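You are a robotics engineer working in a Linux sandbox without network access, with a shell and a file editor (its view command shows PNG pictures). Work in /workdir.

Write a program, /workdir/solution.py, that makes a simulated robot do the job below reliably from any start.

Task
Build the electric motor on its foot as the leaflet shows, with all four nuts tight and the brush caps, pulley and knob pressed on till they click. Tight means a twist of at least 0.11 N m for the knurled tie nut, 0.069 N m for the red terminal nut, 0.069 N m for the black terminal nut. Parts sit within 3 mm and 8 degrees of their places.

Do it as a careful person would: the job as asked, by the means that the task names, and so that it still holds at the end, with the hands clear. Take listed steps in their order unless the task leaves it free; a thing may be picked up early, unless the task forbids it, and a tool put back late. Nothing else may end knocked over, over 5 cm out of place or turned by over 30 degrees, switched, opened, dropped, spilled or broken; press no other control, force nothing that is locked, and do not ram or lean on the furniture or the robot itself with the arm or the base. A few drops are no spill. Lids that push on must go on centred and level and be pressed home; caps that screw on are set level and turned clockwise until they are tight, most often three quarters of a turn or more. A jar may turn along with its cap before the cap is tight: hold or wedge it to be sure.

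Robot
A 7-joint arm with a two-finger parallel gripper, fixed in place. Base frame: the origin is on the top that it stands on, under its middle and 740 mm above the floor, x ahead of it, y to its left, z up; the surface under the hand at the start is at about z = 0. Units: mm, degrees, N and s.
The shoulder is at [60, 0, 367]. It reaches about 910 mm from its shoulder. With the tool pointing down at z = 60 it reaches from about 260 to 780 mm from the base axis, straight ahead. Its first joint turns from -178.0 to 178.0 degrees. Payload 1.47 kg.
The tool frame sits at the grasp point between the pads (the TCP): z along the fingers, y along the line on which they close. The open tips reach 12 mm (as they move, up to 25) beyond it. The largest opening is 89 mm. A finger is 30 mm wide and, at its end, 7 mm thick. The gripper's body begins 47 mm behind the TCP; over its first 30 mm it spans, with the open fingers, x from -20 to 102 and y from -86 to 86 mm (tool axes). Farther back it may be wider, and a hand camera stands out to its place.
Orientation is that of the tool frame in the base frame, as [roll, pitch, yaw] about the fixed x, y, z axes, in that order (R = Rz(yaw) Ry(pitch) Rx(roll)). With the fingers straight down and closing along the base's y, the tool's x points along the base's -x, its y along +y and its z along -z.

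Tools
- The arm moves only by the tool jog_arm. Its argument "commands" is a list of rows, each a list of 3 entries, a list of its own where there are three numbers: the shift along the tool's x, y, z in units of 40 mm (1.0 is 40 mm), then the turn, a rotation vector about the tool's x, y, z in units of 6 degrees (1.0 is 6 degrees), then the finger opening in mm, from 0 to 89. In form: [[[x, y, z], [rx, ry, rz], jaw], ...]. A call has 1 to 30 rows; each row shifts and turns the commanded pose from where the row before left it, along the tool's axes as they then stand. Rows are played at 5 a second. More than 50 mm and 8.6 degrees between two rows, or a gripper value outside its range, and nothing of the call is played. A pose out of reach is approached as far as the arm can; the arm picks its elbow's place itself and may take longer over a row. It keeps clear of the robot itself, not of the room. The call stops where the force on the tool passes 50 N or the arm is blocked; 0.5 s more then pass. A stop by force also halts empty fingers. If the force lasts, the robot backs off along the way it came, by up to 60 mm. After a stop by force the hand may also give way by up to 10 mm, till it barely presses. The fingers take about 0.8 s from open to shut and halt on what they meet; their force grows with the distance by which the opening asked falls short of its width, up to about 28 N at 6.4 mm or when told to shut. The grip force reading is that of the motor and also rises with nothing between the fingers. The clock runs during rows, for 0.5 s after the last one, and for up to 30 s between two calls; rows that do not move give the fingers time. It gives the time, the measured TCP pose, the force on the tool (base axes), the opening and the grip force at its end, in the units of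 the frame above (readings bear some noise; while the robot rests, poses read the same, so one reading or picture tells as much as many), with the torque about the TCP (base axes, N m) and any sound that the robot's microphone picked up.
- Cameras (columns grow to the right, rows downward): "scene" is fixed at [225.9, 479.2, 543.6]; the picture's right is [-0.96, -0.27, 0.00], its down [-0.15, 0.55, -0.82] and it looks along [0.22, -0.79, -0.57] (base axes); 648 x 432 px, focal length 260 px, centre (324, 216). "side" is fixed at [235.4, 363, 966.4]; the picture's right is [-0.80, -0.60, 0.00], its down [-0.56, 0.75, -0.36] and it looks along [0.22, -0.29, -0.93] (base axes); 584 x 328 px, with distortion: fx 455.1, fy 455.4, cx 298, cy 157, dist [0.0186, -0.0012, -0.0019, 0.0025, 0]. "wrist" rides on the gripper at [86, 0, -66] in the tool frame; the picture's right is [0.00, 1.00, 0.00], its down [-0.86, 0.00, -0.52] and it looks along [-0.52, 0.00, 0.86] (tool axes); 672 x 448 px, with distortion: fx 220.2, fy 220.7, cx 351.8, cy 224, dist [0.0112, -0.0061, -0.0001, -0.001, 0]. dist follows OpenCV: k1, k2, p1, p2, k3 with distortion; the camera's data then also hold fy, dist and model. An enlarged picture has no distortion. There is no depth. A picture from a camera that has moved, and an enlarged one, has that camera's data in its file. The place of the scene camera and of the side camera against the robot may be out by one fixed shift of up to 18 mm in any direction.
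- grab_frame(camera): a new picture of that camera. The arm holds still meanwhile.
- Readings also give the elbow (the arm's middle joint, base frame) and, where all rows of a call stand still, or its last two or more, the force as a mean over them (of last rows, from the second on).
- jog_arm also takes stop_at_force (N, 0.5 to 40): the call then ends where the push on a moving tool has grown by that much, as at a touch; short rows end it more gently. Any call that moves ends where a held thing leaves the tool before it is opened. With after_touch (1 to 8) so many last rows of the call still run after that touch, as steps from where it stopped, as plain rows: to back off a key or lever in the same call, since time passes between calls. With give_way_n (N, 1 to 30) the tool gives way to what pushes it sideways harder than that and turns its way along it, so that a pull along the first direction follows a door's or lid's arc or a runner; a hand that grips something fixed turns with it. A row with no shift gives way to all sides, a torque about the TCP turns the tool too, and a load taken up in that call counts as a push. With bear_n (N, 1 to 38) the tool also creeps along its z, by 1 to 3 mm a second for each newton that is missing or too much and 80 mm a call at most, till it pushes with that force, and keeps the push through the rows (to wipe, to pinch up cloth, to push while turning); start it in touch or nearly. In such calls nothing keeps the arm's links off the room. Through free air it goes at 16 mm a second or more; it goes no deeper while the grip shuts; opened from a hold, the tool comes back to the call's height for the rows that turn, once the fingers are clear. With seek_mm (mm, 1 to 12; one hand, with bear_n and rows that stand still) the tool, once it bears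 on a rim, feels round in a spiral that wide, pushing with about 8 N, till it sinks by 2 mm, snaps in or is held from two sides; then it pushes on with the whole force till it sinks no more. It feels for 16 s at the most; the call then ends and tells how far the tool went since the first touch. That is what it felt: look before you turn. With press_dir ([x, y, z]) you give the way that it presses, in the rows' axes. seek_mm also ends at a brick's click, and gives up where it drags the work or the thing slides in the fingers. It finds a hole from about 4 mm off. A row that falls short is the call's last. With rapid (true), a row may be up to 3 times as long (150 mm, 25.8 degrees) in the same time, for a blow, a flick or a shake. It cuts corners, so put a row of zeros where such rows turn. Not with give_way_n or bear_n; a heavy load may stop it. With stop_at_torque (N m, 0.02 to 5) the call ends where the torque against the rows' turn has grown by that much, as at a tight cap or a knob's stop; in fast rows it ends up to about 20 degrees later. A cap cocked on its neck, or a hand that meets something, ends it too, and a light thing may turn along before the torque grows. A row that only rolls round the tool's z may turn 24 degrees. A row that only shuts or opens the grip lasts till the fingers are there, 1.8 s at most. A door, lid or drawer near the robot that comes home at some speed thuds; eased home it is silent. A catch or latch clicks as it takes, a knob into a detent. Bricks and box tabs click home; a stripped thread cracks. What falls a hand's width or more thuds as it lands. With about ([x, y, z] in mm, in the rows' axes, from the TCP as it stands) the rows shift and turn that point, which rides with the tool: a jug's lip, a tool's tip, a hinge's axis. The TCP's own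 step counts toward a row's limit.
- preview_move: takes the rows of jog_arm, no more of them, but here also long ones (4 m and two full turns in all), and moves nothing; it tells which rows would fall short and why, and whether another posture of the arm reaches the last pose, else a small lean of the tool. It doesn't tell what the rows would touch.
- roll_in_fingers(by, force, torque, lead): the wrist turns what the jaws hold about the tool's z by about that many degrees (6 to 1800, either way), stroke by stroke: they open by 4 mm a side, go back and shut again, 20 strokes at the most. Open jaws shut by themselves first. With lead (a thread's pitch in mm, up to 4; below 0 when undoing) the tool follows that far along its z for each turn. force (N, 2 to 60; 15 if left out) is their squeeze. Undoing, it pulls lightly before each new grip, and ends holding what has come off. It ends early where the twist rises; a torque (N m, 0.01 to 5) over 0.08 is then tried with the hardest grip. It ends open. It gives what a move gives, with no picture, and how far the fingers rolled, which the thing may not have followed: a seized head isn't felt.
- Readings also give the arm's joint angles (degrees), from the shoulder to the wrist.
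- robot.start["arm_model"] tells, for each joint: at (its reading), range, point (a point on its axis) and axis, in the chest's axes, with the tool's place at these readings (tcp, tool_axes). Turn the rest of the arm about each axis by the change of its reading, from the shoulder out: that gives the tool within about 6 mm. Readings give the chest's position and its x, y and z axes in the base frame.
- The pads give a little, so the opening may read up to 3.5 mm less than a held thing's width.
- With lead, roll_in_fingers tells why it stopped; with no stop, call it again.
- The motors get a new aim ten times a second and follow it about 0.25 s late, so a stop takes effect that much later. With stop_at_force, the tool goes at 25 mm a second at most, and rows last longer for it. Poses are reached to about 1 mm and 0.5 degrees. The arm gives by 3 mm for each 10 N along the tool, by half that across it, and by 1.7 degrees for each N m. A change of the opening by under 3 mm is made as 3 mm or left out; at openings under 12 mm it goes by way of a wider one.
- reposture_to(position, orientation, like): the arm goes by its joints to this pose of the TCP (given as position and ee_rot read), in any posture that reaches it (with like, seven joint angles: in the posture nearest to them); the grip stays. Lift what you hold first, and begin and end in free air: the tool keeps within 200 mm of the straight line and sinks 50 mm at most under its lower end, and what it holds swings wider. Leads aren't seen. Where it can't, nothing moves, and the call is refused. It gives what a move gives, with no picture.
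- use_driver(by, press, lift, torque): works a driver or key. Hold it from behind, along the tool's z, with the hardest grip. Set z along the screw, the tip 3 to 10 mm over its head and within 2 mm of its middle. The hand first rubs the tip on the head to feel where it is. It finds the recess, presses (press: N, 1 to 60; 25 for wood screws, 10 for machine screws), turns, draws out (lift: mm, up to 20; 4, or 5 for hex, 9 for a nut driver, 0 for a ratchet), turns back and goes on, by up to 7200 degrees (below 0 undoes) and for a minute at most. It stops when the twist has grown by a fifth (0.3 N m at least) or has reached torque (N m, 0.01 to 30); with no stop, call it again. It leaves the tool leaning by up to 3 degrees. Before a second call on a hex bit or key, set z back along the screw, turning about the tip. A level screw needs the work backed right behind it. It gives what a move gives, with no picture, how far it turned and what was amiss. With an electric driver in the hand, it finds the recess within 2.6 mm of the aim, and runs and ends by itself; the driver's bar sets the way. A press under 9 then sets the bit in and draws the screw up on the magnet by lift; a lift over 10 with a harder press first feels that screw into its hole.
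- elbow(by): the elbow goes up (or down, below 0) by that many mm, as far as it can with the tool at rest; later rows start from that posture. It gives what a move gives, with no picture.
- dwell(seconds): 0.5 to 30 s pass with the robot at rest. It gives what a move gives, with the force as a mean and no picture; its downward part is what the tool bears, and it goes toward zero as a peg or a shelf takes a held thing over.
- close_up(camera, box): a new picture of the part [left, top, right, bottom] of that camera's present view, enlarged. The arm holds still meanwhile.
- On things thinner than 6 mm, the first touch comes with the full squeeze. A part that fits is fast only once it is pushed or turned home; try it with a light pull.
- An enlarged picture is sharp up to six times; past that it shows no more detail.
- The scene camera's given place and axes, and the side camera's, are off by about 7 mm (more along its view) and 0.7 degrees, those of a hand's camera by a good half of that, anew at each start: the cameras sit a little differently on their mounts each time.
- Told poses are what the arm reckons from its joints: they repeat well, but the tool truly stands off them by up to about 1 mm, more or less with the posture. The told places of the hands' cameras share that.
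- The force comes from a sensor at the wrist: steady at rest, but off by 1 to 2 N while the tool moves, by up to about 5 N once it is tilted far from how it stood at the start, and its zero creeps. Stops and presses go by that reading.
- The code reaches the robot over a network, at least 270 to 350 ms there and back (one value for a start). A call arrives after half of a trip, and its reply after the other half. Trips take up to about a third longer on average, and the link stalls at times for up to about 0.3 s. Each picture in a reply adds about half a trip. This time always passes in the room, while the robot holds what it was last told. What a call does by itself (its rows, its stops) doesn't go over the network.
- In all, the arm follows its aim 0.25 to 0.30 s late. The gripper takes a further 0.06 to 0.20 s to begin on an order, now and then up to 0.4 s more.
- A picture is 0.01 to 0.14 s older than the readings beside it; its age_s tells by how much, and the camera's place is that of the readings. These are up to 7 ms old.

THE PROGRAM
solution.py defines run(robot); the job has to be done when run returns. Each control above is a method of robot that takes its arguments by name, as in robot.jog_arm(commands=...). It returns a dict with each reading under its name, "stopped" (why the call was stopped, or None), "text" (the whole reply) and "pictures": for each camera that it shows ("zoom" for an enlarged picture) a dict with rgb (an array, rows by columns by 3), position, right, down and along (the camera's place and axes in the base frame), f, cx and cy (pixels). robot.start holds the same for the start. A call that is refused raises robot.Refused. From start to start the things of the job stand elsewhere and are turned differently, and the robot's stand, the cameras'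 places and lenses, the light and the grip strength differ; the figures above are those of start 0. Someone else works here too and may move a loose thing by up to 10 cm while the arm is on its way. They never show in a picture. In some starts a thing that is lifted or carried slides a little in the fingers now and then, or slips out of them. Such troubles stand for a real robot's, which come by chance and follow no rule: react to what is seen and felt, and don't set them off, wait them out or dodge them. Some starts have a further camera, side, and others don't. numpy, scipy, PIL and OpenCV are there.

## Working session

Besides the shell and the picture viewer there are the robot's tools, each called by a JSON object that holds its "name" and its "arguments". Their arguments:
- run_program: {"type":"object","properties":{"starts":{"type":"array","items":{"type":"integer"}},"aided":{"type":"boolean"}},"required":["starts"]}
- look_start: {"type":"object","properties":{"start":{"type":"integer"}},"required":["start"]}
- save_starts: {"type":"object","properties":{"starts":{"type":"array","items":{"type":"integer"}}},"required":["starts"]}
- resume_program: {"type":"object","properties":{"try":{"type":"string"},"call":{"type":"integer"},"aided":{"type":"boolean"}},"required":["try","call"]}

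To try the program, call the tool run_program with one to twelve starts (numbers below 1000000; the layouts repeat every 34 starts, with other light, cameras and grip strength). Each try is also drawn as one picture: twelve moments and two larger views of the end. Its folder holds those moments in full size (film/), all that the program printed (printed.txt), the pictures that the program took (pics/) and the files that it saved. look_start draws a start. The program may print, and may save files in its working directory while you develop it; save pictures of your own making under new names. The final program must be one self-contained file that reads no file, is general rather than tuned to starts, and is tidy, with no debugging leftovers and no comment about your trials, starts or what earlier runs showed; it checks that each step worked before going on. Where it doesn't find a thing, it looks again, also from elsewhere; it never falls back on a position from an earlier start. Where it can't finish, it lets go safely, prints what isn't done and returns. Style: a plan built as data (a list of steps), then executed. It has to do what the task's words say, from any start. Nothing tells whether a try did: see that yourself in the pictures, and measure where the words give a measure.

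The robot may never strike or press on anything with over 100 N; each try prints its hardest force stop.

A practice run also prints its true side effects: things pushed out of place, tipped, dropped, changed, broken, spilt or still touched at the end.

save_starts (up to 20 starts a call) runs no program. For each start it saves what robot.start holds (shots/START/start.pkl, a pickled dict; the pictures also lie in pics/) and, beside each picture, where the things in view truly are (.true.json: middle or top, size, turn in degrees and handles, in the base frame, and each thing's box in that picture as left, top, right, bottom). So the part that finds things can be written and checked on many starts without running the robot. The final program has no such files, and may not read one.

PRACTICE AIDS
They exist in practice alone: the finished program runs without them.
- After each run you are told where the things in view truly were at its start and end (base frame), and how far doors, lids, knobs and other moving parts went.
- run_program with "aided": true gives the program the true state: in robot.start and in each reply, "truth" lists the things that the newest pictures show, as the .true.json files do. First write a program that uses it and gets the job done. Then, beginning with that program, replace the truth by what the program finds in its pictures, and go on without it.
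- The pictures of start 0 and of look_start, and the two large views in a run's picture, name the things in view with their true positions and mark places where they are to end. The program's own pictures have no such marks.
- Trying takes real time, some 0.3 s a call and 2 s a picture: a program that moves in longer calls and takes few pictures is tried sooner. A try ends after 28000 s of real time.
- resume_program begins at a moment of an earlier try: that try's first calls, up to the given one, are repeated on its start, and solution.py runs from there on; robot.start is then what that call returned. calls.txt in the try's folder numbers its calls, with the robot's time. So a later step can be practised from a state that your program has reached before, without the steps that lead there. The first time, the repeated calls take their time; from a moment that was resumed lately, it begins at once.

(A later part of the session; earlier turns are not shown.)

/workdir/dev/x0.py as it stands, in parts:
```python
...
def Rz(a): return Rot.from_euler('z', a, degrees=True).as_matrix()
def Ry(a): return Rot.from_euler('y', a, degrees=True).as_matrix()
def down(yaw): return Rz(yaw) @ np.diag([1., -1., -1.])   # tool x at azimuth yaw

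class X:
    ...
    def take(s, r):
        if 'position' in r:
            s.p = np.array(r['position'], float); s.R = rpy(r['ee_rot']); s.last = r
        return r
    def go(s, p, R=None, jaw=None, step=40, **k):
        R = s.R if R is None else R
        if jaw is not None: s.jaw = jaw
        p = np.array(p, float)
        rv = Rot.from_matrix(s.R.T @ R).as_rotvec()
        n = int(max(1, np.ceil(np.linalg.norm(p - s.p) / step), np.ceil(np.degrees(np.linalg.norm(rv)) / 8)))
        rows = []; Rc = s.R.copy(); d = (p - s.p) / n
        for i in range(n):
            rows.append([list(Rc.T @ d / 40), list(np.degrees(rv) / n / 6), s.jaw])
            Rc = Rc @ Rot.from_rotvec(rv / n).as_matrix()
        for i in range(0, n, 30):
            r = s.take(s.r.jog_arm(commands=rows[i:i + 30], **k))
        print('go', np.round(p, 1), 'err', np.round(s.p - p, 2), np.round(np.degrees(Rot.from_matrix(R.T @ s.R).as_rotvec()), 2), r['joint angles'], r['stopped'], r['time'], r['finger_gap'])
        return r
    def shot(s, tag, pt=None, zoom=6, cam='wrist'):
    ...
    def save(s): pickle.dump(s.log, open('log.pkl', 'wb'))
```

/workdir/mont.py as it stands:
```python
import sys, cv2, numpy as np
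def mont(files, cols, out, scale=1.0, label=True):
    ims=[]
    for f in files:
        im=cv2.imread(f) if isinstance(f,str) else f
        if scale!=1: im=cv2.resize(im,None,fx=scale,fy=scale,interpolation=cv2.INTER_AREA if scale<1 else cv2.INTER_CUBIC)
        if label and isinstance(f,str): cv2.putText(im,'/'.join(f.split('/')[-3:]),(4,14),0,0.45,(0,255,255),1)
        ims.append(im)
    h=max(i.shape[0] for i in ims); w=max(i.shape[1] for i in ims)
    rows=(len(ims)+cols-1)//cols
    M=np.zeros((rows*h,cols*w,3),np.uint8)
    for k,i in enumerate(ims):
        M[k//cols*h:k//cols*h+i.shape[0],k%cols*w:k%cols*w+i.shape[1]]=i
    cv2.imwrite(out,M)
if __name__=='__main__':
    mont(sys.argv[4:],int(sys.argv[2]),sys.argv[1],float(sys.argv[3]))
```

View /workdir/v/a.png

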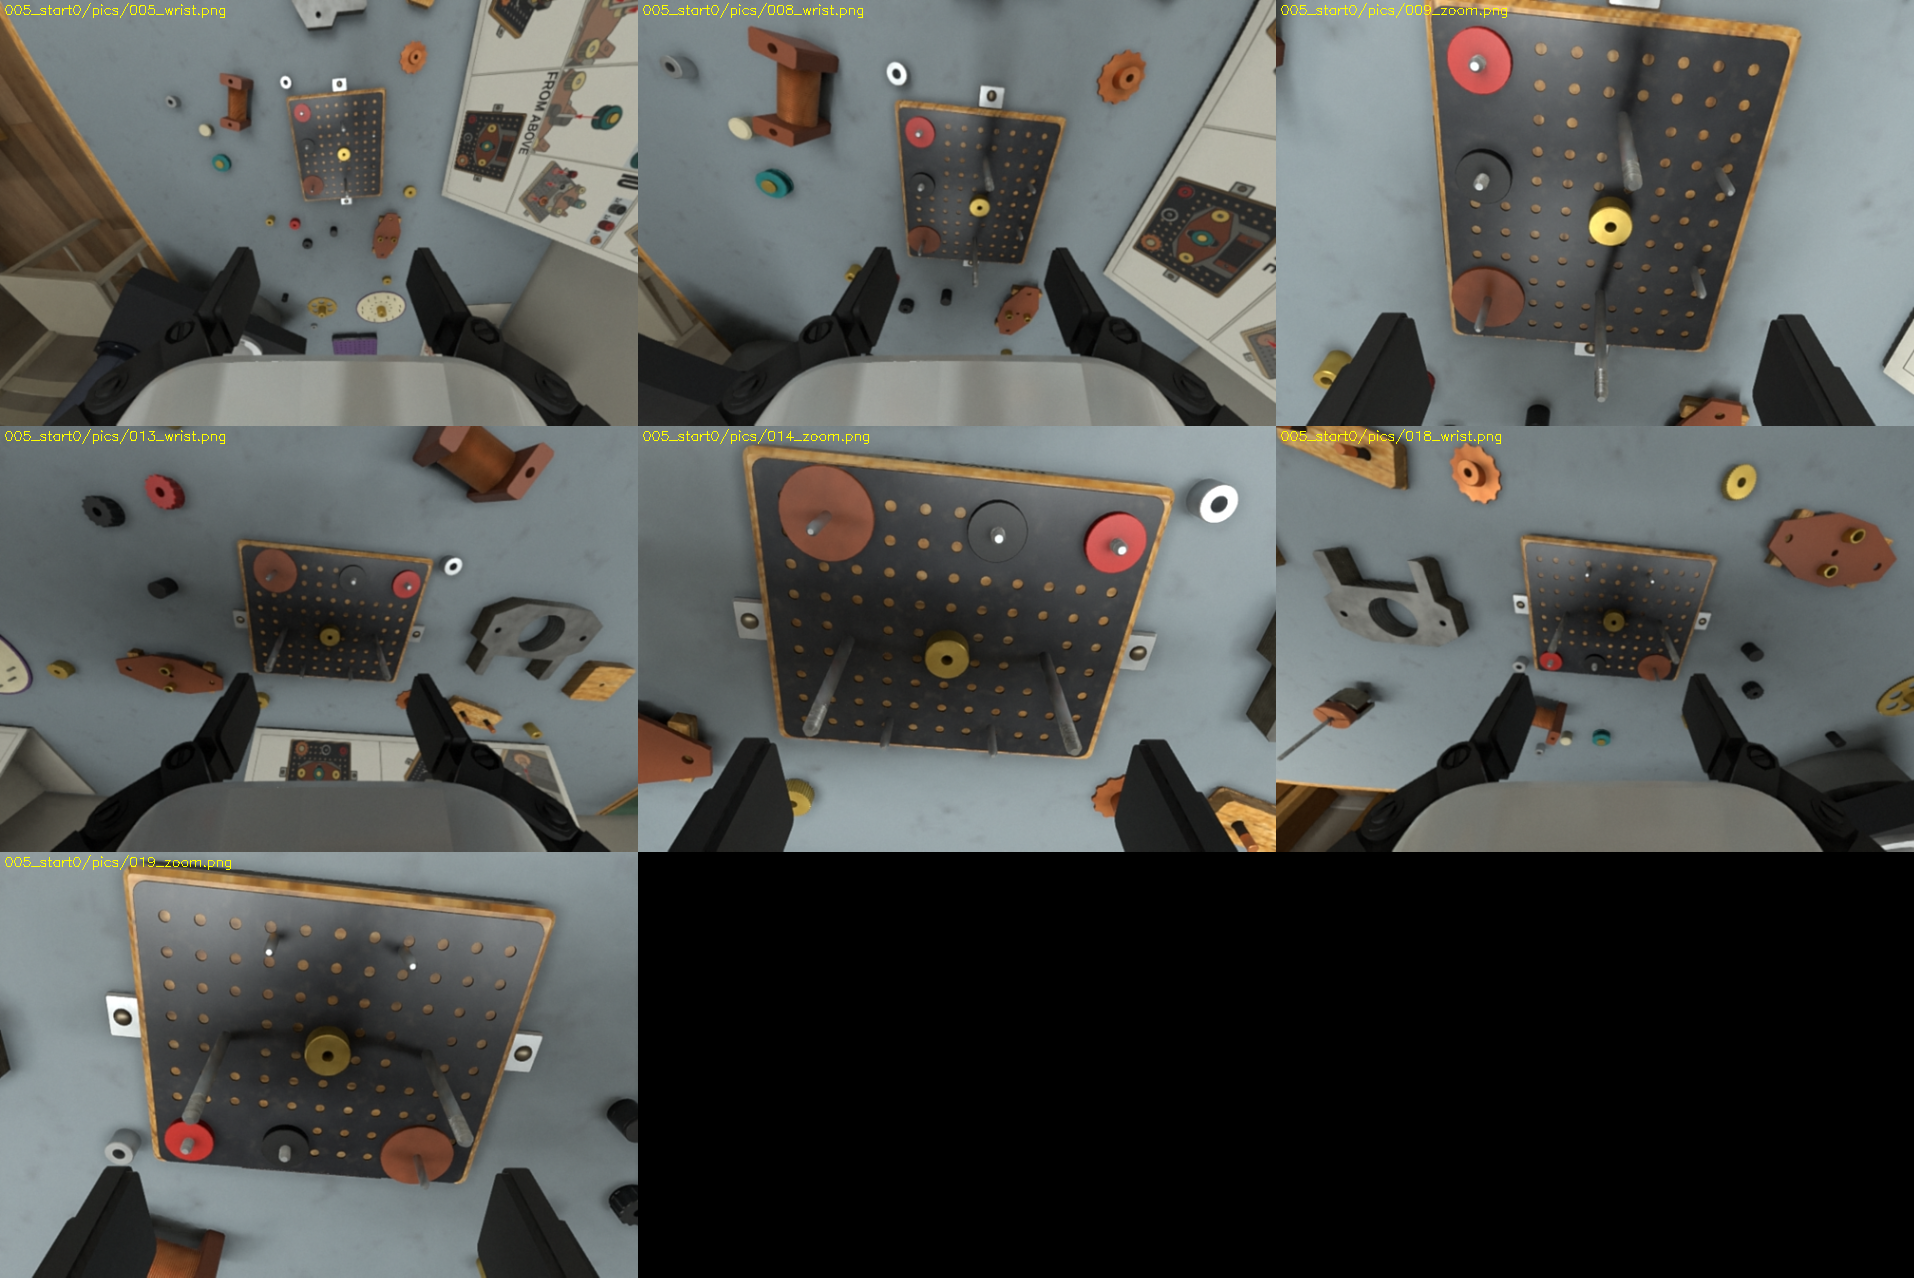

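```bash
cd /workdir; python3 mont.py v/a.png 2 1 runs/005_start0/pics/02[789]*.png runs/005_start0/pics/03*.png; cat runs/005_start0/pics/028_zoom.json runs/005_start0/pics/027_wrist.json
```

```text
{"position": [461.9, -1.3, 215.7], "right": [-0.941, 0.3385, 0.0029], "down": [0.2908, 0.8039, 0.519], "along": [0.1733, 0.4892, -0.8548], "f": 662.3, "cx": 335.7, "cy": 40.9, "age_s": 0.044}{"position": [461.9, -1.3, 215.7], "right": [-0.941, 0.3385, 0.0029], "down": [0.2908, 0.8039, 0.519], "along": [0.1733, 0.4892, -0.8548], "f": 220.2, "cx": 351.8, "cy": 224.0, "fy": 220.7, "dist": [0.0112, -0.0061, -0.0001, -0.001, 0], "model": "radial", "age_s": 0.017}
```

View /workdir/v/a.png

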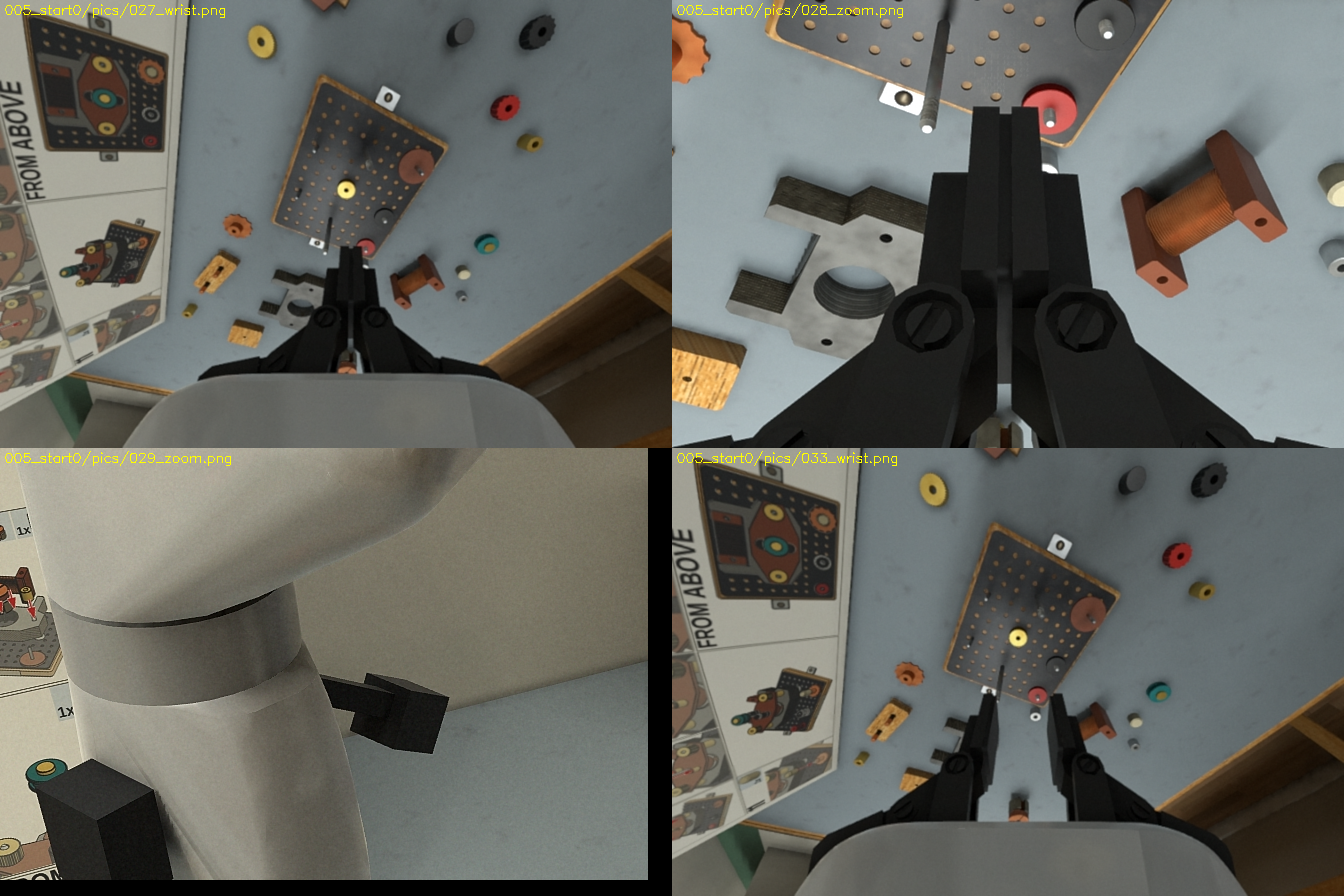

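```bash
cd /workdir; python3 - <<'E'
s=open('dev/x0.py').read()
s=s.replace('''        R = s.R if R is None else R
        if jaw''','''        R = s.cR if R is None else R
        if jaw''').replace("rv = Rot.from_matrix(s.R.T @ R)","rv = Rot.from_matrix(s.cR.T @ R)").replace("np.linalg.norm(p - s.p) / step","np.linalg.norm(p - s.cp) / step").replace("Rc = s.R.copy(); d = (p - s.p) / n","Rc = s.cR.copy(); d = (p - s.cp) / n").replace("        for i in range(0, n, 30):","        rows += [[[0,0,0],[0,0,0],s.jaw]]*still; s.cp, s.cR = p, R\n        for i in range(0, len(rows), 30):").replace("step=40, **k","step=40, still=0, **k")
open('dev/x0.py','w').write(s)
E
cat dev/x0.py > solution.py; cat >> solution.py <<'E'
def run(robot):
    x=X(robot)
    x.go([440,0,300],down(180)); x.go([440,0,300],down(180)); x.go([440,0,300],down(180),still=5)
    r=robot.reposture_to(position=[480,80,250],orientation=[180,0,40],like=[10,0,0,70,0,70,-30]); x.take(r); x.cp=np.array([480,80,250.]); x.cR=down(40)
    x.go(x.cp); x.go(x.cp)
    x.go([480,80,150]); x.go(x.cp); x.go(x.cp); x.go(x.cp,still=10)
    for d in ([.2,0,0],[.2,0,0],[.2,0,0],[.2,0,0],[0,.3,0],[0,.3,0],[0,.3,0],[-.5,0,0],[0,-.5,0],[0,0,-.3],[0,0,-.3],[0,0,-.3],[0,0,.3],[0,0,.3],[1,0,0],[-1,0,0],[2,0,0],[-2,0,0],[0,2,0],[0,-2,0]):
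        x.go(x.cp+d); print(x.p)
    for d in ([50,0,0],[-50,0,0],[0,50,0],[0,-50,0],[0,0,50],[0,0,-50]):
        x.go(x.cp+d,still=3); x.go(x.cp)
    x.go([480,80,150],down(130),still=3); x.go(x.cp)
    x.go([480,80,150],down(0),still=3); x.go(x.cp)
    x.go([680,80,150],down(0),still=3); x.go(x.cp)
    x.go([330,80,150],down(0),still=3); x.go(x.cp)
    x.go([330,180,150],down(0),step=10,still=3); x.go(x.cp)
    print(robot.dwell(seconds=2)['text'])
    print(robot.preview_move(commands=[[[15,0,0],[0,0,0],80]])['text'])
    print(robot.preview_move(commands=[[[1,0,0],[0,0,0],80]]))
    print(robot.preview_move(commands=[[[0,0,0],[0,0,50],80]]))
E
```

```text
(no output)
```

{"name": "run_program", "arguments": {"starts": [0]}}

```text
start 0: the program ran to its end; ended at 82 s after 56 calls; force stops 0; side effects: none; picture: runs/006_start0/film.png
truly, at the start (base frame, mm): steel spacer middle [511.0, 187.0, 6.0], turned -116.0 degrees; brass spacer middle [315.0, 92.0, 8.0], turned 31.0 degrees; steel spacer middle [393.0, 292.0, 6.0], turned 119.0 degrees; brass spacer middle [784.0, 182.0, 8.0], turned 110.0 degrees; field core middle [627.0, 214.0, 9.0], turned -136.0 degrees; field coil middle [453.0, 221.0, 22.0], turned -155.0 degrees; motor armature middle [602.0, 372.0, 43.0], turned 165.0 degrees; brush plate middle [425.0, -96.0, 15.0], turned -143.0 degrees; copper switch wheel middle [635.0, 82.0, 6.0], turned 75.0 degrees; knurled tie nut middle [515.0, -57.0, 5.0], turned -95.0 degrees; knurled tie nut middle [343.0, -189.0, 5.0], turned -62.0 degrees; brush cap middle [370.0, -12.0, 8.0], turned 119.0 degrees; brush cap middle [151.0, -48.0, 8.0], turned -77.0 degrees; teal motor pulley middle [356.0, 206.0, 7.0], turned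 145.0 degrees; cream switch knob middle [388.0, 243.0, 7.0], turned 17.0 degrees; red terminal nut middle [336.0, 53.0, 6.0], turned 26.0 degrees
truly, at the end (base frame, mm): steel spacer middle [511.0, 187.0, 6.0], turned -116.0 degrees; brass spacer middle [315.0, 92.0, 8.0], turned 31.0 degrees; steel spacer middle [393.0, 292.0, 6.0], turned 119.0 degrees; brass spacer middle [784.0, 182.0, 8.0], turned 110.0 degrees; field core middle [627.0, 214.0, 9.0], turned -136.0 degrees; field coil middle [453.0, 221.0, 22.0], turned -155.0 degrees; motor armature middle [602.0, 372.0, 43.0], turned 165.0 degrees; brush plate middle [425.0, -96.0, 15.0], turned -143.0 degrees; copper switch wheel middle [635.0, 82.0, 6.0], turned 75.0 degrees; knurled tie nut middle [515.0, -57.0, 5.0], turned -95.0 degrees; knurled tie nut middle [343.0, -189.0, 5.0], turned -62.0 degrees; brush cap middle [370.0, -12.0, 8.0], turned 119.0 degrees; brush cap middle [151.0, -48.0, 8.0], turned -77.0 degrees; teal motor pulley middle [356.0, 206.0, 7.0], turned 145.0 degrees; cream switch knob middle [388.0, 243.0, 7.0], turned 17.0 degrees; red terminal nut middle [336.0, 53.0, 6.0], turned 26.0 degrees
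.0, 40.6, -28.5] None 51.8 88.8
go [480.3  80.4 199.7] err [ 0.1  0.3 -0.1] [ 0.1 -0.  -0.1] [-1.0, 3.6, 11.8, 135.9, -1.0, 40.6, -28.5] None 52.8 88.8
go [480.3  80.4 149.7] err [-0.1 -0.2 -0.4] [ 0.1 -0.  -0.1] [-0.6, 10.6, 11.1, 137.6, -3.7, 32.1, -26.6] None 54.6 88.8
go [480.3  80.4 149.7] err [-0.1 -0.2 -0.3] [ 0.1 -0.  -0.1] [-0.6, 10.6, 11.1, 137.6, -3.7, 32.1, -26.6] None 55.8 88.8
go [480.  80. 150.] err [ 0.5  0.5 -0.5] [-0.1 -0.   0.2] [-11.4, 11.2, 21.7, 137.5, -7.7, 32.2, -113.3] None 59.6 88.8
go [480.  80. 150.] err [ 0.5  0.5 -0.5] [-0.1 -0.1  0.2] [-11.4, 11.2, 21.7, 137.5, -7.7, 32.2, -113.3] None 60.6 88.8
go [480.  80. 150.] err [ 0.4  0.7 -0.6] [0.1 0.  0. ] [4.4, 10.5, 6.2, 137.6, -1.9, 31.9, 12.2] None 65.5 88.8
go [480.  80. 150.] err [ 0.5  0.6 -0.4] [0.1 0.  0. ] [4.4, 10.5, 6.2, 137.6, -1.9, 31.9, 12.1] None 66.5 88.8
go [680.  80. 150.] err [ 0.6 -0.1  0. ] [0.1 0.  0. ] [4.1, 41.8, 4.1, 87.1, -3.4, 51.2, 9.3] None 68.9 88.8
go [680.  80. 150.] err [ 0.5  0.  -0.2] [0.2 0.  0. ] [4.1, 41.8, 4.1, 87.2, -3.4, 51.1, 9.3] None 69.9 88.8
go [330.  80. 150.] err [ 0.3  0.5 -0.2] [0.1 0.  0. ] [8.8, -14.4, 8.9, 166.7, 5.1, 27.6, 12.9] None 73.2 88.8
go [330.  80. 150.] err [ 0.2  0.4 -0.3] [0.1 0.  0. ] [8.8, -14.5, 8.9, 166.7, 5.1, 27.6, 12.9] None 74.2 88.8
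go [330. 180. 150.] err [0.1 0.4 0.1] [0.2 0.  0. ] [15.0, -6.6, 19.6, 158.5, 5.0, 27.7, 30.1] None 77.6 88.8
go [330. 180. 150.] err [0.1 0.4 0.1] [0.2 0.  0. ] [15.0, -6.6, 19.6, 158.5, 5.0, 27.7, 30.1] None 78.6 88.8
time: 81.4
position: [330.1, 180.4, 150.1]
ee_rot: [-179.8, 0.0, 0.0]
contact_force: [0.0, -0.1, -0.1]
mean force: [-0.08, -0.18, -0.07]
ft_torque: [0.0, -0.01, 0.01]
finger_gap: 88.8
gripper_force: 0.0
joint angles: [15.0, -6.6, 19.6, 158.5, 5.0, 27.7, 30.1]
elbow: [70.0, 21.0, 664.1]
chest position: [0.2, 0.1, 367.1]
chest axes: [[1.0, 0.0, 0.0], [0.0, 1.0, 0.0], [0.0, 0.0, 1.0]]
would fall short: row 1 (row 1: the arm is stretched; short by 168.0 mm and 0.0 degrees; no clear posture reaches the last pose from here)
{'stopped': None, 'text': 'every row is in reach', 'every row is in reach': '', 'pictures': {}}
{'stopped': None, 'text': "would fall short: row 1 (row 1: the arm would meet the robot's body; short by 0.0 mm and 122.0 degrees; another posture of the arm reaches the last pose)", 'would fall short': "row 1 (row 1: the arm would meet the robot's body; short by 0.0 mm and 122.0 degrees; another posture of the arm reaches the last pose)", 'pictures': {}}
```

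```bash
cd /workdir; head -62 runs/006_start0/printed.txt | cut -c1-150
```

```text
go [440.   0. 300.] err [0.2 1.  0.1] [ 0.2 -0.1  0. ] [-42.0, -20.2, 39.4, 137.2, 14.5, 59.4, 168.2] None 1.5 88.8
go [440.   0. 300.] err [0.1 0.4 0.1] [-0.  -0.1 -0. ] [-42.0, -20.1, 39.2, 137.2, 14.7, 59.4, 168.0] None 2.5 88.8
go [440.   0. 300.] err [0.1 0.4 0.2] [-0.  -0.1 -0. ] [-42.0, -20.1, 39.2, 137.2, 14.7, 59.4, 168.0] None 4.5 88.8
go [480.  80. 250.] err [ 0.4  0.3 -0.4] [0.  0.3 0. ] [-1.2, -2.2, 11.9, 133.1, 0.7, 48.9, -29.8] None 10.4 88.8
go [480.  80. 250.] err [ 0.4  0.3 -0.5] [ 0.   0.2 -0. ] [-1.2, -2.2, 11.9, 133.1, 0.7, 48.9, -29.8] None 11.5 88.8
go [480.  80. 150.] err [-0.3  0.5  0.2] [0.1 0.  0. ] [-0.6, 10.5, 11.2, 137.5, -3.7, 32.3, -26.5] None 12.9 88.8
go [480.  80. 150.] err [-0.2  0.5  0.2] [ 0.1 -0.  -0.1] [-0.6, 10.5, 11.2, 137.6, -3.7, 32.2, -26.6] None 13.9 88.8
go [480.  80. 150.] err [-0.2  0.5  0.2] [ 0.1 -0.  -0.1] [-0.6, 10.5, 11.2, 137.6, -3.7, 32.2, -26.6] None 15.0 88.8
go [480.  80. 150.] err [-0.2  0.5  0.2] [ 0.1 -0.  -0.1] [-0.6, 10.5, 11.2, 137.6, -3.7, 32.2, -26.6] None 18.0 88.8
go [480.2  80.  150. ] err [-0.4  0.5  0.2] [ 0.1 -0.  -0.1] [-0.6, 10.5, 11.2, 137.6, -3.7, 32.2, -26.6] None 19.0 88.8
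[479.8  80.5 150.2]
go [480.4  80.  150. ] err [-0.6  0.5  0.2] [ 0.1 -0.  -0.1] [-0.6, 10.5, 11.2, 137.6, -3.7, 32.2, -26.6] None 20.0 88.8
[479.8  80.5 150.2]
go [480.6  80.  150. ] err [0.5 0.6 0.2] [ 0.1 -0.  -0.1] [-0.6, 10.6, 11.2, 137.4, -3.7, 32.3, -26.5] None 21.1 88.8
[481.1  80.6 150.2]
go [480.8  80.  150. ] err [0.2 0.5 0.1] [ 0.1 -0.  -0.1] [-0.6, 10.6, 11.2, 137.4, -3.7, 32.3, -26.5] None 22.1 88.8
[481.   80.5 150.1]
go [480.8  80.3 150. ] err [0.2 0.2 0.1] [ 0.1 -0.  -0.1] [-0.6, 10.6, 11.2, 137.4, -3.7, 32.3, -26.5] None 23.1 88.8
[481.   80.5 150.1]
go [480.8  80.6 150. ] err [ 0.2 -0.1  0.1] [ 0.1 -0.  -0.1] [-0.6, 10.6, 11.2, 137.4, -3.7, 32.3, -26.5] None 24.2 88.8
[481.   80.5 150.1]
go [480.8  80.9 150. ] err [ 0.2 -0.4  0.1] [ 0.1 -0.  -0.1] [-0.6, 10.6, 11.2, 137.4, -3.7, 32.3, -26.5] None 25.2 88.8
[481.   80.5 150.1]
go [480.3  80.9 150. ] err [ 0.7 -0.4  0.1] [ 0.1 -0.  -0.1] [-0.6, 10.6, 11.2, 137.4, -3.7, 32.3, -26.5] None 26.2 88.8
[481.   80.5 150.1]
go [480.3  80.4 150. ] err [0.7 0.1 0.1] [ 0.1 -0.  -0.1] [-0.6, 10.6, 11.2, 137.4, -3.7, 32.3, -26.5] None 27.2 88.8
[481.   80.5 150.1]
go [480.3  80.4 149.7] err [0.7 0.1 0.4] [ 0.1 -0.  -0.1] [-0.6, 10.6, 11.2, 137.4, -3.7, 32.3, -26.5] None 28.2 88.8
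[481.   80.5 150.1]
go [480.3  80.4 149.4] err [ 0.7  0.1 -0.2] [ 0.1 -0.  -0.1] [-0.6, 10.8, 11.2, 137.4, -3.8, 32.1, -26.5] None 29.3 88.8
[481.   80.5 149.2]
go [480.3  80.4 149.1] err [0.7 0.1 0.2] [ 0.1 -0.  -0.1] [-0.6, 10.8, 11.2, 137.4, -3.8, 32.1, -26.5] None 30.3 88.8
[481.   80.5 149.3]
go [480.3  80.4 149.4] err [ 0.7  0.1 -0.1] [ 0.1 -0.  -0.1] [-0.6, 10.8, 11.2, 137.4, -3.8, 32.1, -26.5] None 31.3 88.8
[481.   80.5 149.3]
go [480.3  80.4 149.7] err [ 0.7  0.1 -0.4] [ 0.1 -0.  -0.1] [-0.6, 10.8, 11.2, 137.4, -3.8, 32.1, -26.5] None 32.4 88.8
[481.   80.5 149.3]
go [481.3  80.4 149.7] err [-0.3  0.1 -0.4] [ 0.1 -0.  -0.1] [-0.6, 10.8, 11.2, 137.4, -3.8, 32.1, -26.5] None 33.4 88.8
[481.   80.5 149.3]
go [480.3  80.4 149.7] err [0.7 0.5 0.5] [ 0.1 -0.  -0.1] [-0.6, 10.7, 11.2, 137.4, -3.7, 32.2, -26.5] None 34.4 88.8
[481.   80.9 150.2]
go [482.3  80.4 149.7] err [-0.4  0.4  0.3] [ 0.1 -0.  -0.1] [-0.6, 10.8, 11.2, 137.1, -3.8, 32.3, -26.5] None 35.4 88.8
[481.9  80.8 150. ]
go [480.3  80.4 149.7] err [0.4 0.2 0.1] [ 0.1 -0.  -0.1] [-0.6, 10.6, 11.2, 137.5, -3.7, 32.2, -26.5] None 36.5 88.8
[480.7  80.6 149.8]
go [480.3  82.4 149.7] err [-0.2  0.2  0.1] [ 0.1 -0.  -0.1] [-0.4, 10.6, 11.3, 137.5, -3.7, 32.2, -26.2] None 37.5 88.8
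[480.1  82.6 149.8]
go [480.3  80.4 149.7] err [ 0.2 -0.2  0.2] [0.1 0.  0. ] [-0.7, 10.6, 11.2, 137.5, -3.7, 32.2, -26.6] None 38.5 88.8
[480.5  80.2 149.9]
go [530.3  80.4 149.7] err [-0.2  0.2 -0.2] [ 0.1 -0.  -0.1] [-0.5, 18.0, 10.2, 126.7, -5.2, 35.7, -26.6] None 40.4 88.8
go [530.3  80.4 149.7] err [-0.2  0.3 -0.2] [ 0.1 -0.  -0.1] [-0.5, 18.0, 10.2, 126.7, -5.2, 35.7, -26.6] None 41.4 88.8
go [480.3  80.4 149.7] err [-0.1  0.1  0. ] [ 0.1 -0.  -0.1] [-0.6, 10.6, 11.2, 137.6, -3.7, 32.1, -26.5] None 43.2 88.8
go [480.3  80.4 149.7] err [0.  0.1 0.1] [ 0.1 -0.  -0.1] [-0.6, 10.6, 11.2, 137.5, -3.7, 32.1, -26.5] None 44.2 88.8
go [480.3 130.4 149.7] err [0.1 0.4 0. ] [ 0.1 -0.  -0.1] [3.9, 12.6, 13.1, 134.9, -5.0, 32.9, -19.1] None 46.1 88.8
go [480.3 130.4 149.7] err [0.1 0.3 0. ] [ 0.1 -0.  -0.1] [3.9, 12.6, 13.1, 134.9, -5.0, 32.9, -19.1] None 47.1 88.8
go [480.3  80.4 149.7] err [0.5 0.3 0.1] [0.1 0.  0. ] [-0.6, 10.7, 11.2, 137.4, -3.7, 32.2, -26.5] None 48.9 88.8
go [480.3  80.4 149.7] err [0.5 0.4 0.1] [ 0.1 -0.  -0.1] [-0.6, 10.7, 11.2, 137.5, -3.7, 32.2, -26.5] None 49.9 88.8
go [480.3  80.4 199.7] err [ 0.1  0.3 -0.1] [ 0.1 -0.  -0.1] [-1.0, 3.6, 11.8, 135.9, -1.0, 40.6, -28.5] None 51.8 88.8
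go [480.3  80.4 199.7] err [ 0.1  0.3 -0.1] [ 0.1 -0.  -0.1] [-1.0, 3.6, 11.8, 135.9, -1.0, 40.6, -28.5] None 52.8 88.8
go [480.3  80.4 149.7] err [-0.1 -0.2 -0.4] [ 0.1 -0.  -0.1] [-0.6, 10.6, 11.1, 137.6, -3.7, 32.1, -26.6] None 54.6 88.8
go [480.3  80.4 149.7] err [-0.1 -0.2 -0.3] [ 0.1 -0.  -0.1] [-0.6, 10.6, 11.1, 137.6, -3.7, 32.1, -26.6] None 55.8 88.8
go [480.  80. 150.] err [ 0.5  0.5 -0.5] [-0.1 -0.   0.2] [-11.4, 11.2, 21.7, 137.5, -7.7, 32.2, -113.3] None 59.6 88.8
```

```bash
cd /workdir; cat dev/x0.py > solution.py; cat >> solution.py <<'E'
def run(robot):
    x=X(robot)
    x.go([440,0,300],down(180))
    r=robot.reposture_to(position=[480,80,250],orientation=[180,0,40],like=[10,0,0,70,0,70,-30]); x.take(r); x.cp=np.array([480,80,250.]); x.cR=down(40)
    foot=np.array([497.,72,15])
    for yaw,z,back,tilt in ((130,120,10,0),(70,160,0,0),(10,110,30,0),(-50,120,10,0),(-110,130,0,0),(-110,130,30,-20),(-50,110,60,15),(30,130,20,-25),(120,110,50,20)):
        R=down(yaw)
        x.go(np.r_[foot[:2],z]+R[:,0]*back,R@Ry(tilt),still=2)
        x.shot('foot',foot,2.0)
        for k,(a,b,h) in enumerate(((40,0,60),(-40,0,60),(0,42,25),(45,-45,20),(-35,-45,20))):
            if tilt==0 or k<2:
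                x.shot('footz%d'%k,foot+Rz(-143)@np.array([a,b,h-15]),4.5)
    parts=dict(steel=[511,187,6],brass=[315,92,8],core=[627,214,9],coil=[453,221,22],arm=[602,372,43],plate=[425,-96,15],wheel=[635,82,6],tie=[515,-57,5],cap=[370,-12,8],pulley=[356,206,7],knob=[388,243,7],red=[336,53,6],black=[318,-8,6],brush=[700,132,16])
    zoom=dict(core=2.2,coil=3,arm=2.5,plate=2.2,brush=3.5)
    for n,c in parts.items():
        c=np.array(c,float)
        x.go(np.r_[x.cp[:2],140],down(60))
        z=115 if n=='arm' else 80
        for yaw,back in ((110,-50),(110,40),(10,20)):
            R=down(yaw)
            x.go(np.r_[c[:2]+R[:2,0]*back,140],R)
            x.go(np.r_[c[:2]+R[:2,0]*back,z+(25 if n in('steel','wheel','tie','brush') else 0)],R,still=2)
            x.shot(n,c,zoom.get(n,6))
            x.go(np.r_[x.cp[:2],140])
    x.save()
E
```

```text
(no output)
```

{"name": "run_program", "arguments": {"starts": [0]}}

```text
start 0: the program ran to its end; ended at 332 s after 235 calls; force stops 0; side effects: none; picture: runs/007_start0/film.png
truly, at the start (base frame, mm): steel spacer middle [511.0, 187.0, 6.0], turned -116.0 degrees; brass spacer middle [315.0, 92.0, 8.0], turned 31.0 degrees; steel spacer middle [393.0, 292.0, 6.0], turned 119.0 degrees; brass spacer middle [784.0, 182.0, 8.0], turned 110.0 degrees; field core middle [627.0, 214.0, 9.0], turned -136.0 degrees; field coil middle [453.0, 221.0, 22.0], turned -155.0 degrees; motor armature middle [602.0, 372.0, 43.0], turned 165.0 degrees; brush plate middle [425.0, -96.0, 15.0], turned -143.0 degrees; copper switch wheel middle [635.0, 82.0, 6.0], turned 75.0 degrees; knurled tie nut middle [515.0, -57.0, 5.0], turned -95.0 degrees; knurled tie nut middle [343.0, -189.0,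 5.0], turned -62.0 degrees; brush cap middle [370.0, -12.0, 8.0], turned 119.0 degrees; brush cap middle [151.0, -48.0, 8.0], turned -77.0 degrees; teal motor pulley middle [356.0, 206.0, 7.0], turned 145.0 degrees; cream switch knob middle [388.0, 243.0, 7.0], turned 17.0 degrees; red terminal nut middle [336.0, 53.0, 6.0], turned 26.0 degrees
truly, at the end (base frame, mm): steel spacer middle [511.0, 187.0, 6.0], turned -116.0 degrees; brass spacer middle [315.0, 92.0, 8.0], turned 31.0 degrees; steel spacer middle [393.0, 292.0, 6.0], turned 119.0 degrees; brass spacer middle [784.0, 182.0, 8.0], turned 110.0 degrees; field core middle [627.0, 214.0, 9.0], turned -136.0 degrees; field coil middle [453.0, 221.0, 22.0], turned -155.0 degrees; motor armature middle [602.0, 372.0, 43.0], turned 165.0 degrees; brush plate middle [425.0, -96.0, 15.0], turned -143.0 degrees; carbon brush middle [717.0, 141.0, 16.0], turned -153.0 degrees; carbon brush middle [683.0, 124.0, 16.0], turned -153.0 degrees; copper switch wheel middle [635.0, 82.0, 6.0], turned 75.0 degrees; knurled tie nut middle [515.0, -57.0, 5.0], turned -95.0 degrees; knurled tie nut middle [343.0, -189.0, 5.0], turned -62.0 degrees; brush cap middle [370.0, -12.0, 8.0], turned 119.0 degrees; brush cap middle [151.0, -48.0, 8.0], turned -77.0 degrees; teal motor pulley middle [356.0, 206.0, 7.0], turned 145.0 degrees
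 88.8
go [355.7  56.5 140. ] err [-0.7  -0.27 -0.2 ] [ 0.  -0.2  0.1] [-27.3, -10.6, 41.8, 162.9, 15.8, 26.1, -60.2] None 290.6 88.8
go [335.1 -55.  140. ] err [-1.5  -0.72  0.3 ] [-0.2 -0.   0.1] [-26.4, -13.0, 17.2, 167.4, 9.2, 25.2, -127.9] None 292.8 88.8
go [335.1 -55.   80. ] err [-0.7  -0.62  0.4 ] [-0.1 -0.1  0.3] [-29.7, 5.1, 15.6, 166.7, -9.3, 8.4, -114.6] None 294.4 88.8
go [335.1 -55.  140. ] err [-1.2  -0.42  0.5 ] [-0.3 -0.1  0.3] [-31.8, -13.5, 23.6, 167.4, 12.7, 25.3, -130.0] None 296.1 88.8
go [304.3  29.6 140. ] err [-1.22 -0.69  0.2 ] [-0.1 -0.2  0.3] [-16.0, -22.2, 30.4, 173.3, 23.7, 28.0, -118.4] None 297.7 88.8
go [304.3  29.6  80. ] err [-1.12 -0.69  0.  ] [0.2 0.  0.3] [-30.2, 0.9, 35.4, 173.1, -5.0, 6.4, -99.6] None 299.4 88.8
go [304.3  29.6 140. ] err [-0.82 -0.59  0.4 ] [0.  0.  0.3] [-18.7, -22.5, 33.6, 173.0, 26.2, 28.6, -120.2] None 301.3 88.8
go [337.7  -4.5 140. ] err [-1.   -0.57  0.6 ] [ 0.1 -0.1  0.4] [-48.0, -19.6, 55.2, 166.2, 33.9, 29.8, -34.2] None 304.7 88.8
go [337.7  -4.5  80. ] err [-0.7  -0.97  0.1 ] [-0.1 -0.   0.3] [-58.3, 8.5, 47.5, 165.4, -35.8, 10.9, 14.6] None 306.9 88.8
go [337.7  -4.5 140. ] err [-1.1  -0.97  0.5 ] [-0.1  0.1  0.2] [-31.2, -15.3, 35.4, 167.5, 19.9, 26.3, -24.5] None 309.1 88.8
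go [337.7  -4.5 140. ] err [-0.7  -1.07  0.2 ] [-0.1 -0.1 -0.1] [-22.3, -13.9, 24.8, 167.6, 13.2, 25.6, -70.2] None 311.4 88.8
go [717.1  85.  140. ] err [-0.4  -2.52  0.3 ] [0.1 0.3 0.3] [-9.2, 53.3, 24.8, 72.8, -22.8, 58.9, -91.1] None 314.2 88.8
go [717.1  85.  105. ] err [-0.9  -2.12  0.  ] [-0.   0.2  0.4] [-8.6, 56.4, 23.7, 73.3, -23.8, 55.1, -90.4] None 315.6 88.8
go [717.1  85.  140. ] err [-1.   -2.32 -1.1 ] [-0.   0.2  0.4] [-9.1, 53.1, 24.6, 73.4, -22.8, 58.3, -90.9] None 317.9 88.8
go [686.3 169.6 140. ] err [ 0.28 -2.49  0.6 ] [-0.1  0.2  0.4] [-3.9, 50.7, 26.8, 78.4, -24.5, 56.6, -81.7] None 320.1 88.8
go [686.3 169.6 105. ] err [-0.42 -1.99 -0.2 ] [-0.   0.2  0.4] [-3.1, 54.1, 25.5, 78.5, -25.6, 53.2, -81.1] None 321.5 88.8
go [686.3 169.6 140. ] err [-0.72 -1.69 -0.5 ] [-0.   0.2  0.4] [-3.7, 50.6, 26.6, 78.7, -24.3, 56.4, -81.7] None 323.8 88.8
go [719.7 135.5 140. ] err [-1.3  -1.57 -1.2 ] [-0.1  0.  -0. ] [7.1, 53.0, 6.9, 69.4, -6.7, 58.1, 4.8] None 327.3 88.8
go [719.7 135.5 105. ] err [-1.1  -2.37 -0.6 ] [-0.1  0.  -0. ] [7.2, 56.2, 6.6, 69.5, -6.8, 54.6, 4.9] None 329.5 88.8
go [719.7 135.5 140. ] err [-1.3  -2.27 -1.7 ] [-0.1  0.  -0. ] [7.1, 52.9, 6.8, 69.5, -6.5, 57.9, 4.7] None 331.8 88.8
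```

```bash
cd /workdir; python3 - <<'E'
import pickle,cv2,numpy as np
from mont import mont
L=pickle.load(open('runs/007_start0/log.pkl','rb'))
def g(tags): return [l['pic']['rgb'][:,:,::-1].copy() for l in L if l['tag'] in tags]
mont(g(['core','coil','arm','plate','brush']),3,'v/a.png',0.9)
mont([i[60:400,166:506] for i in g(['steel','brass','wheel','tie','cap','pulley','knob','red','black'])],6,'v/b.png',0.9)
E
```

```text
(no output)
```

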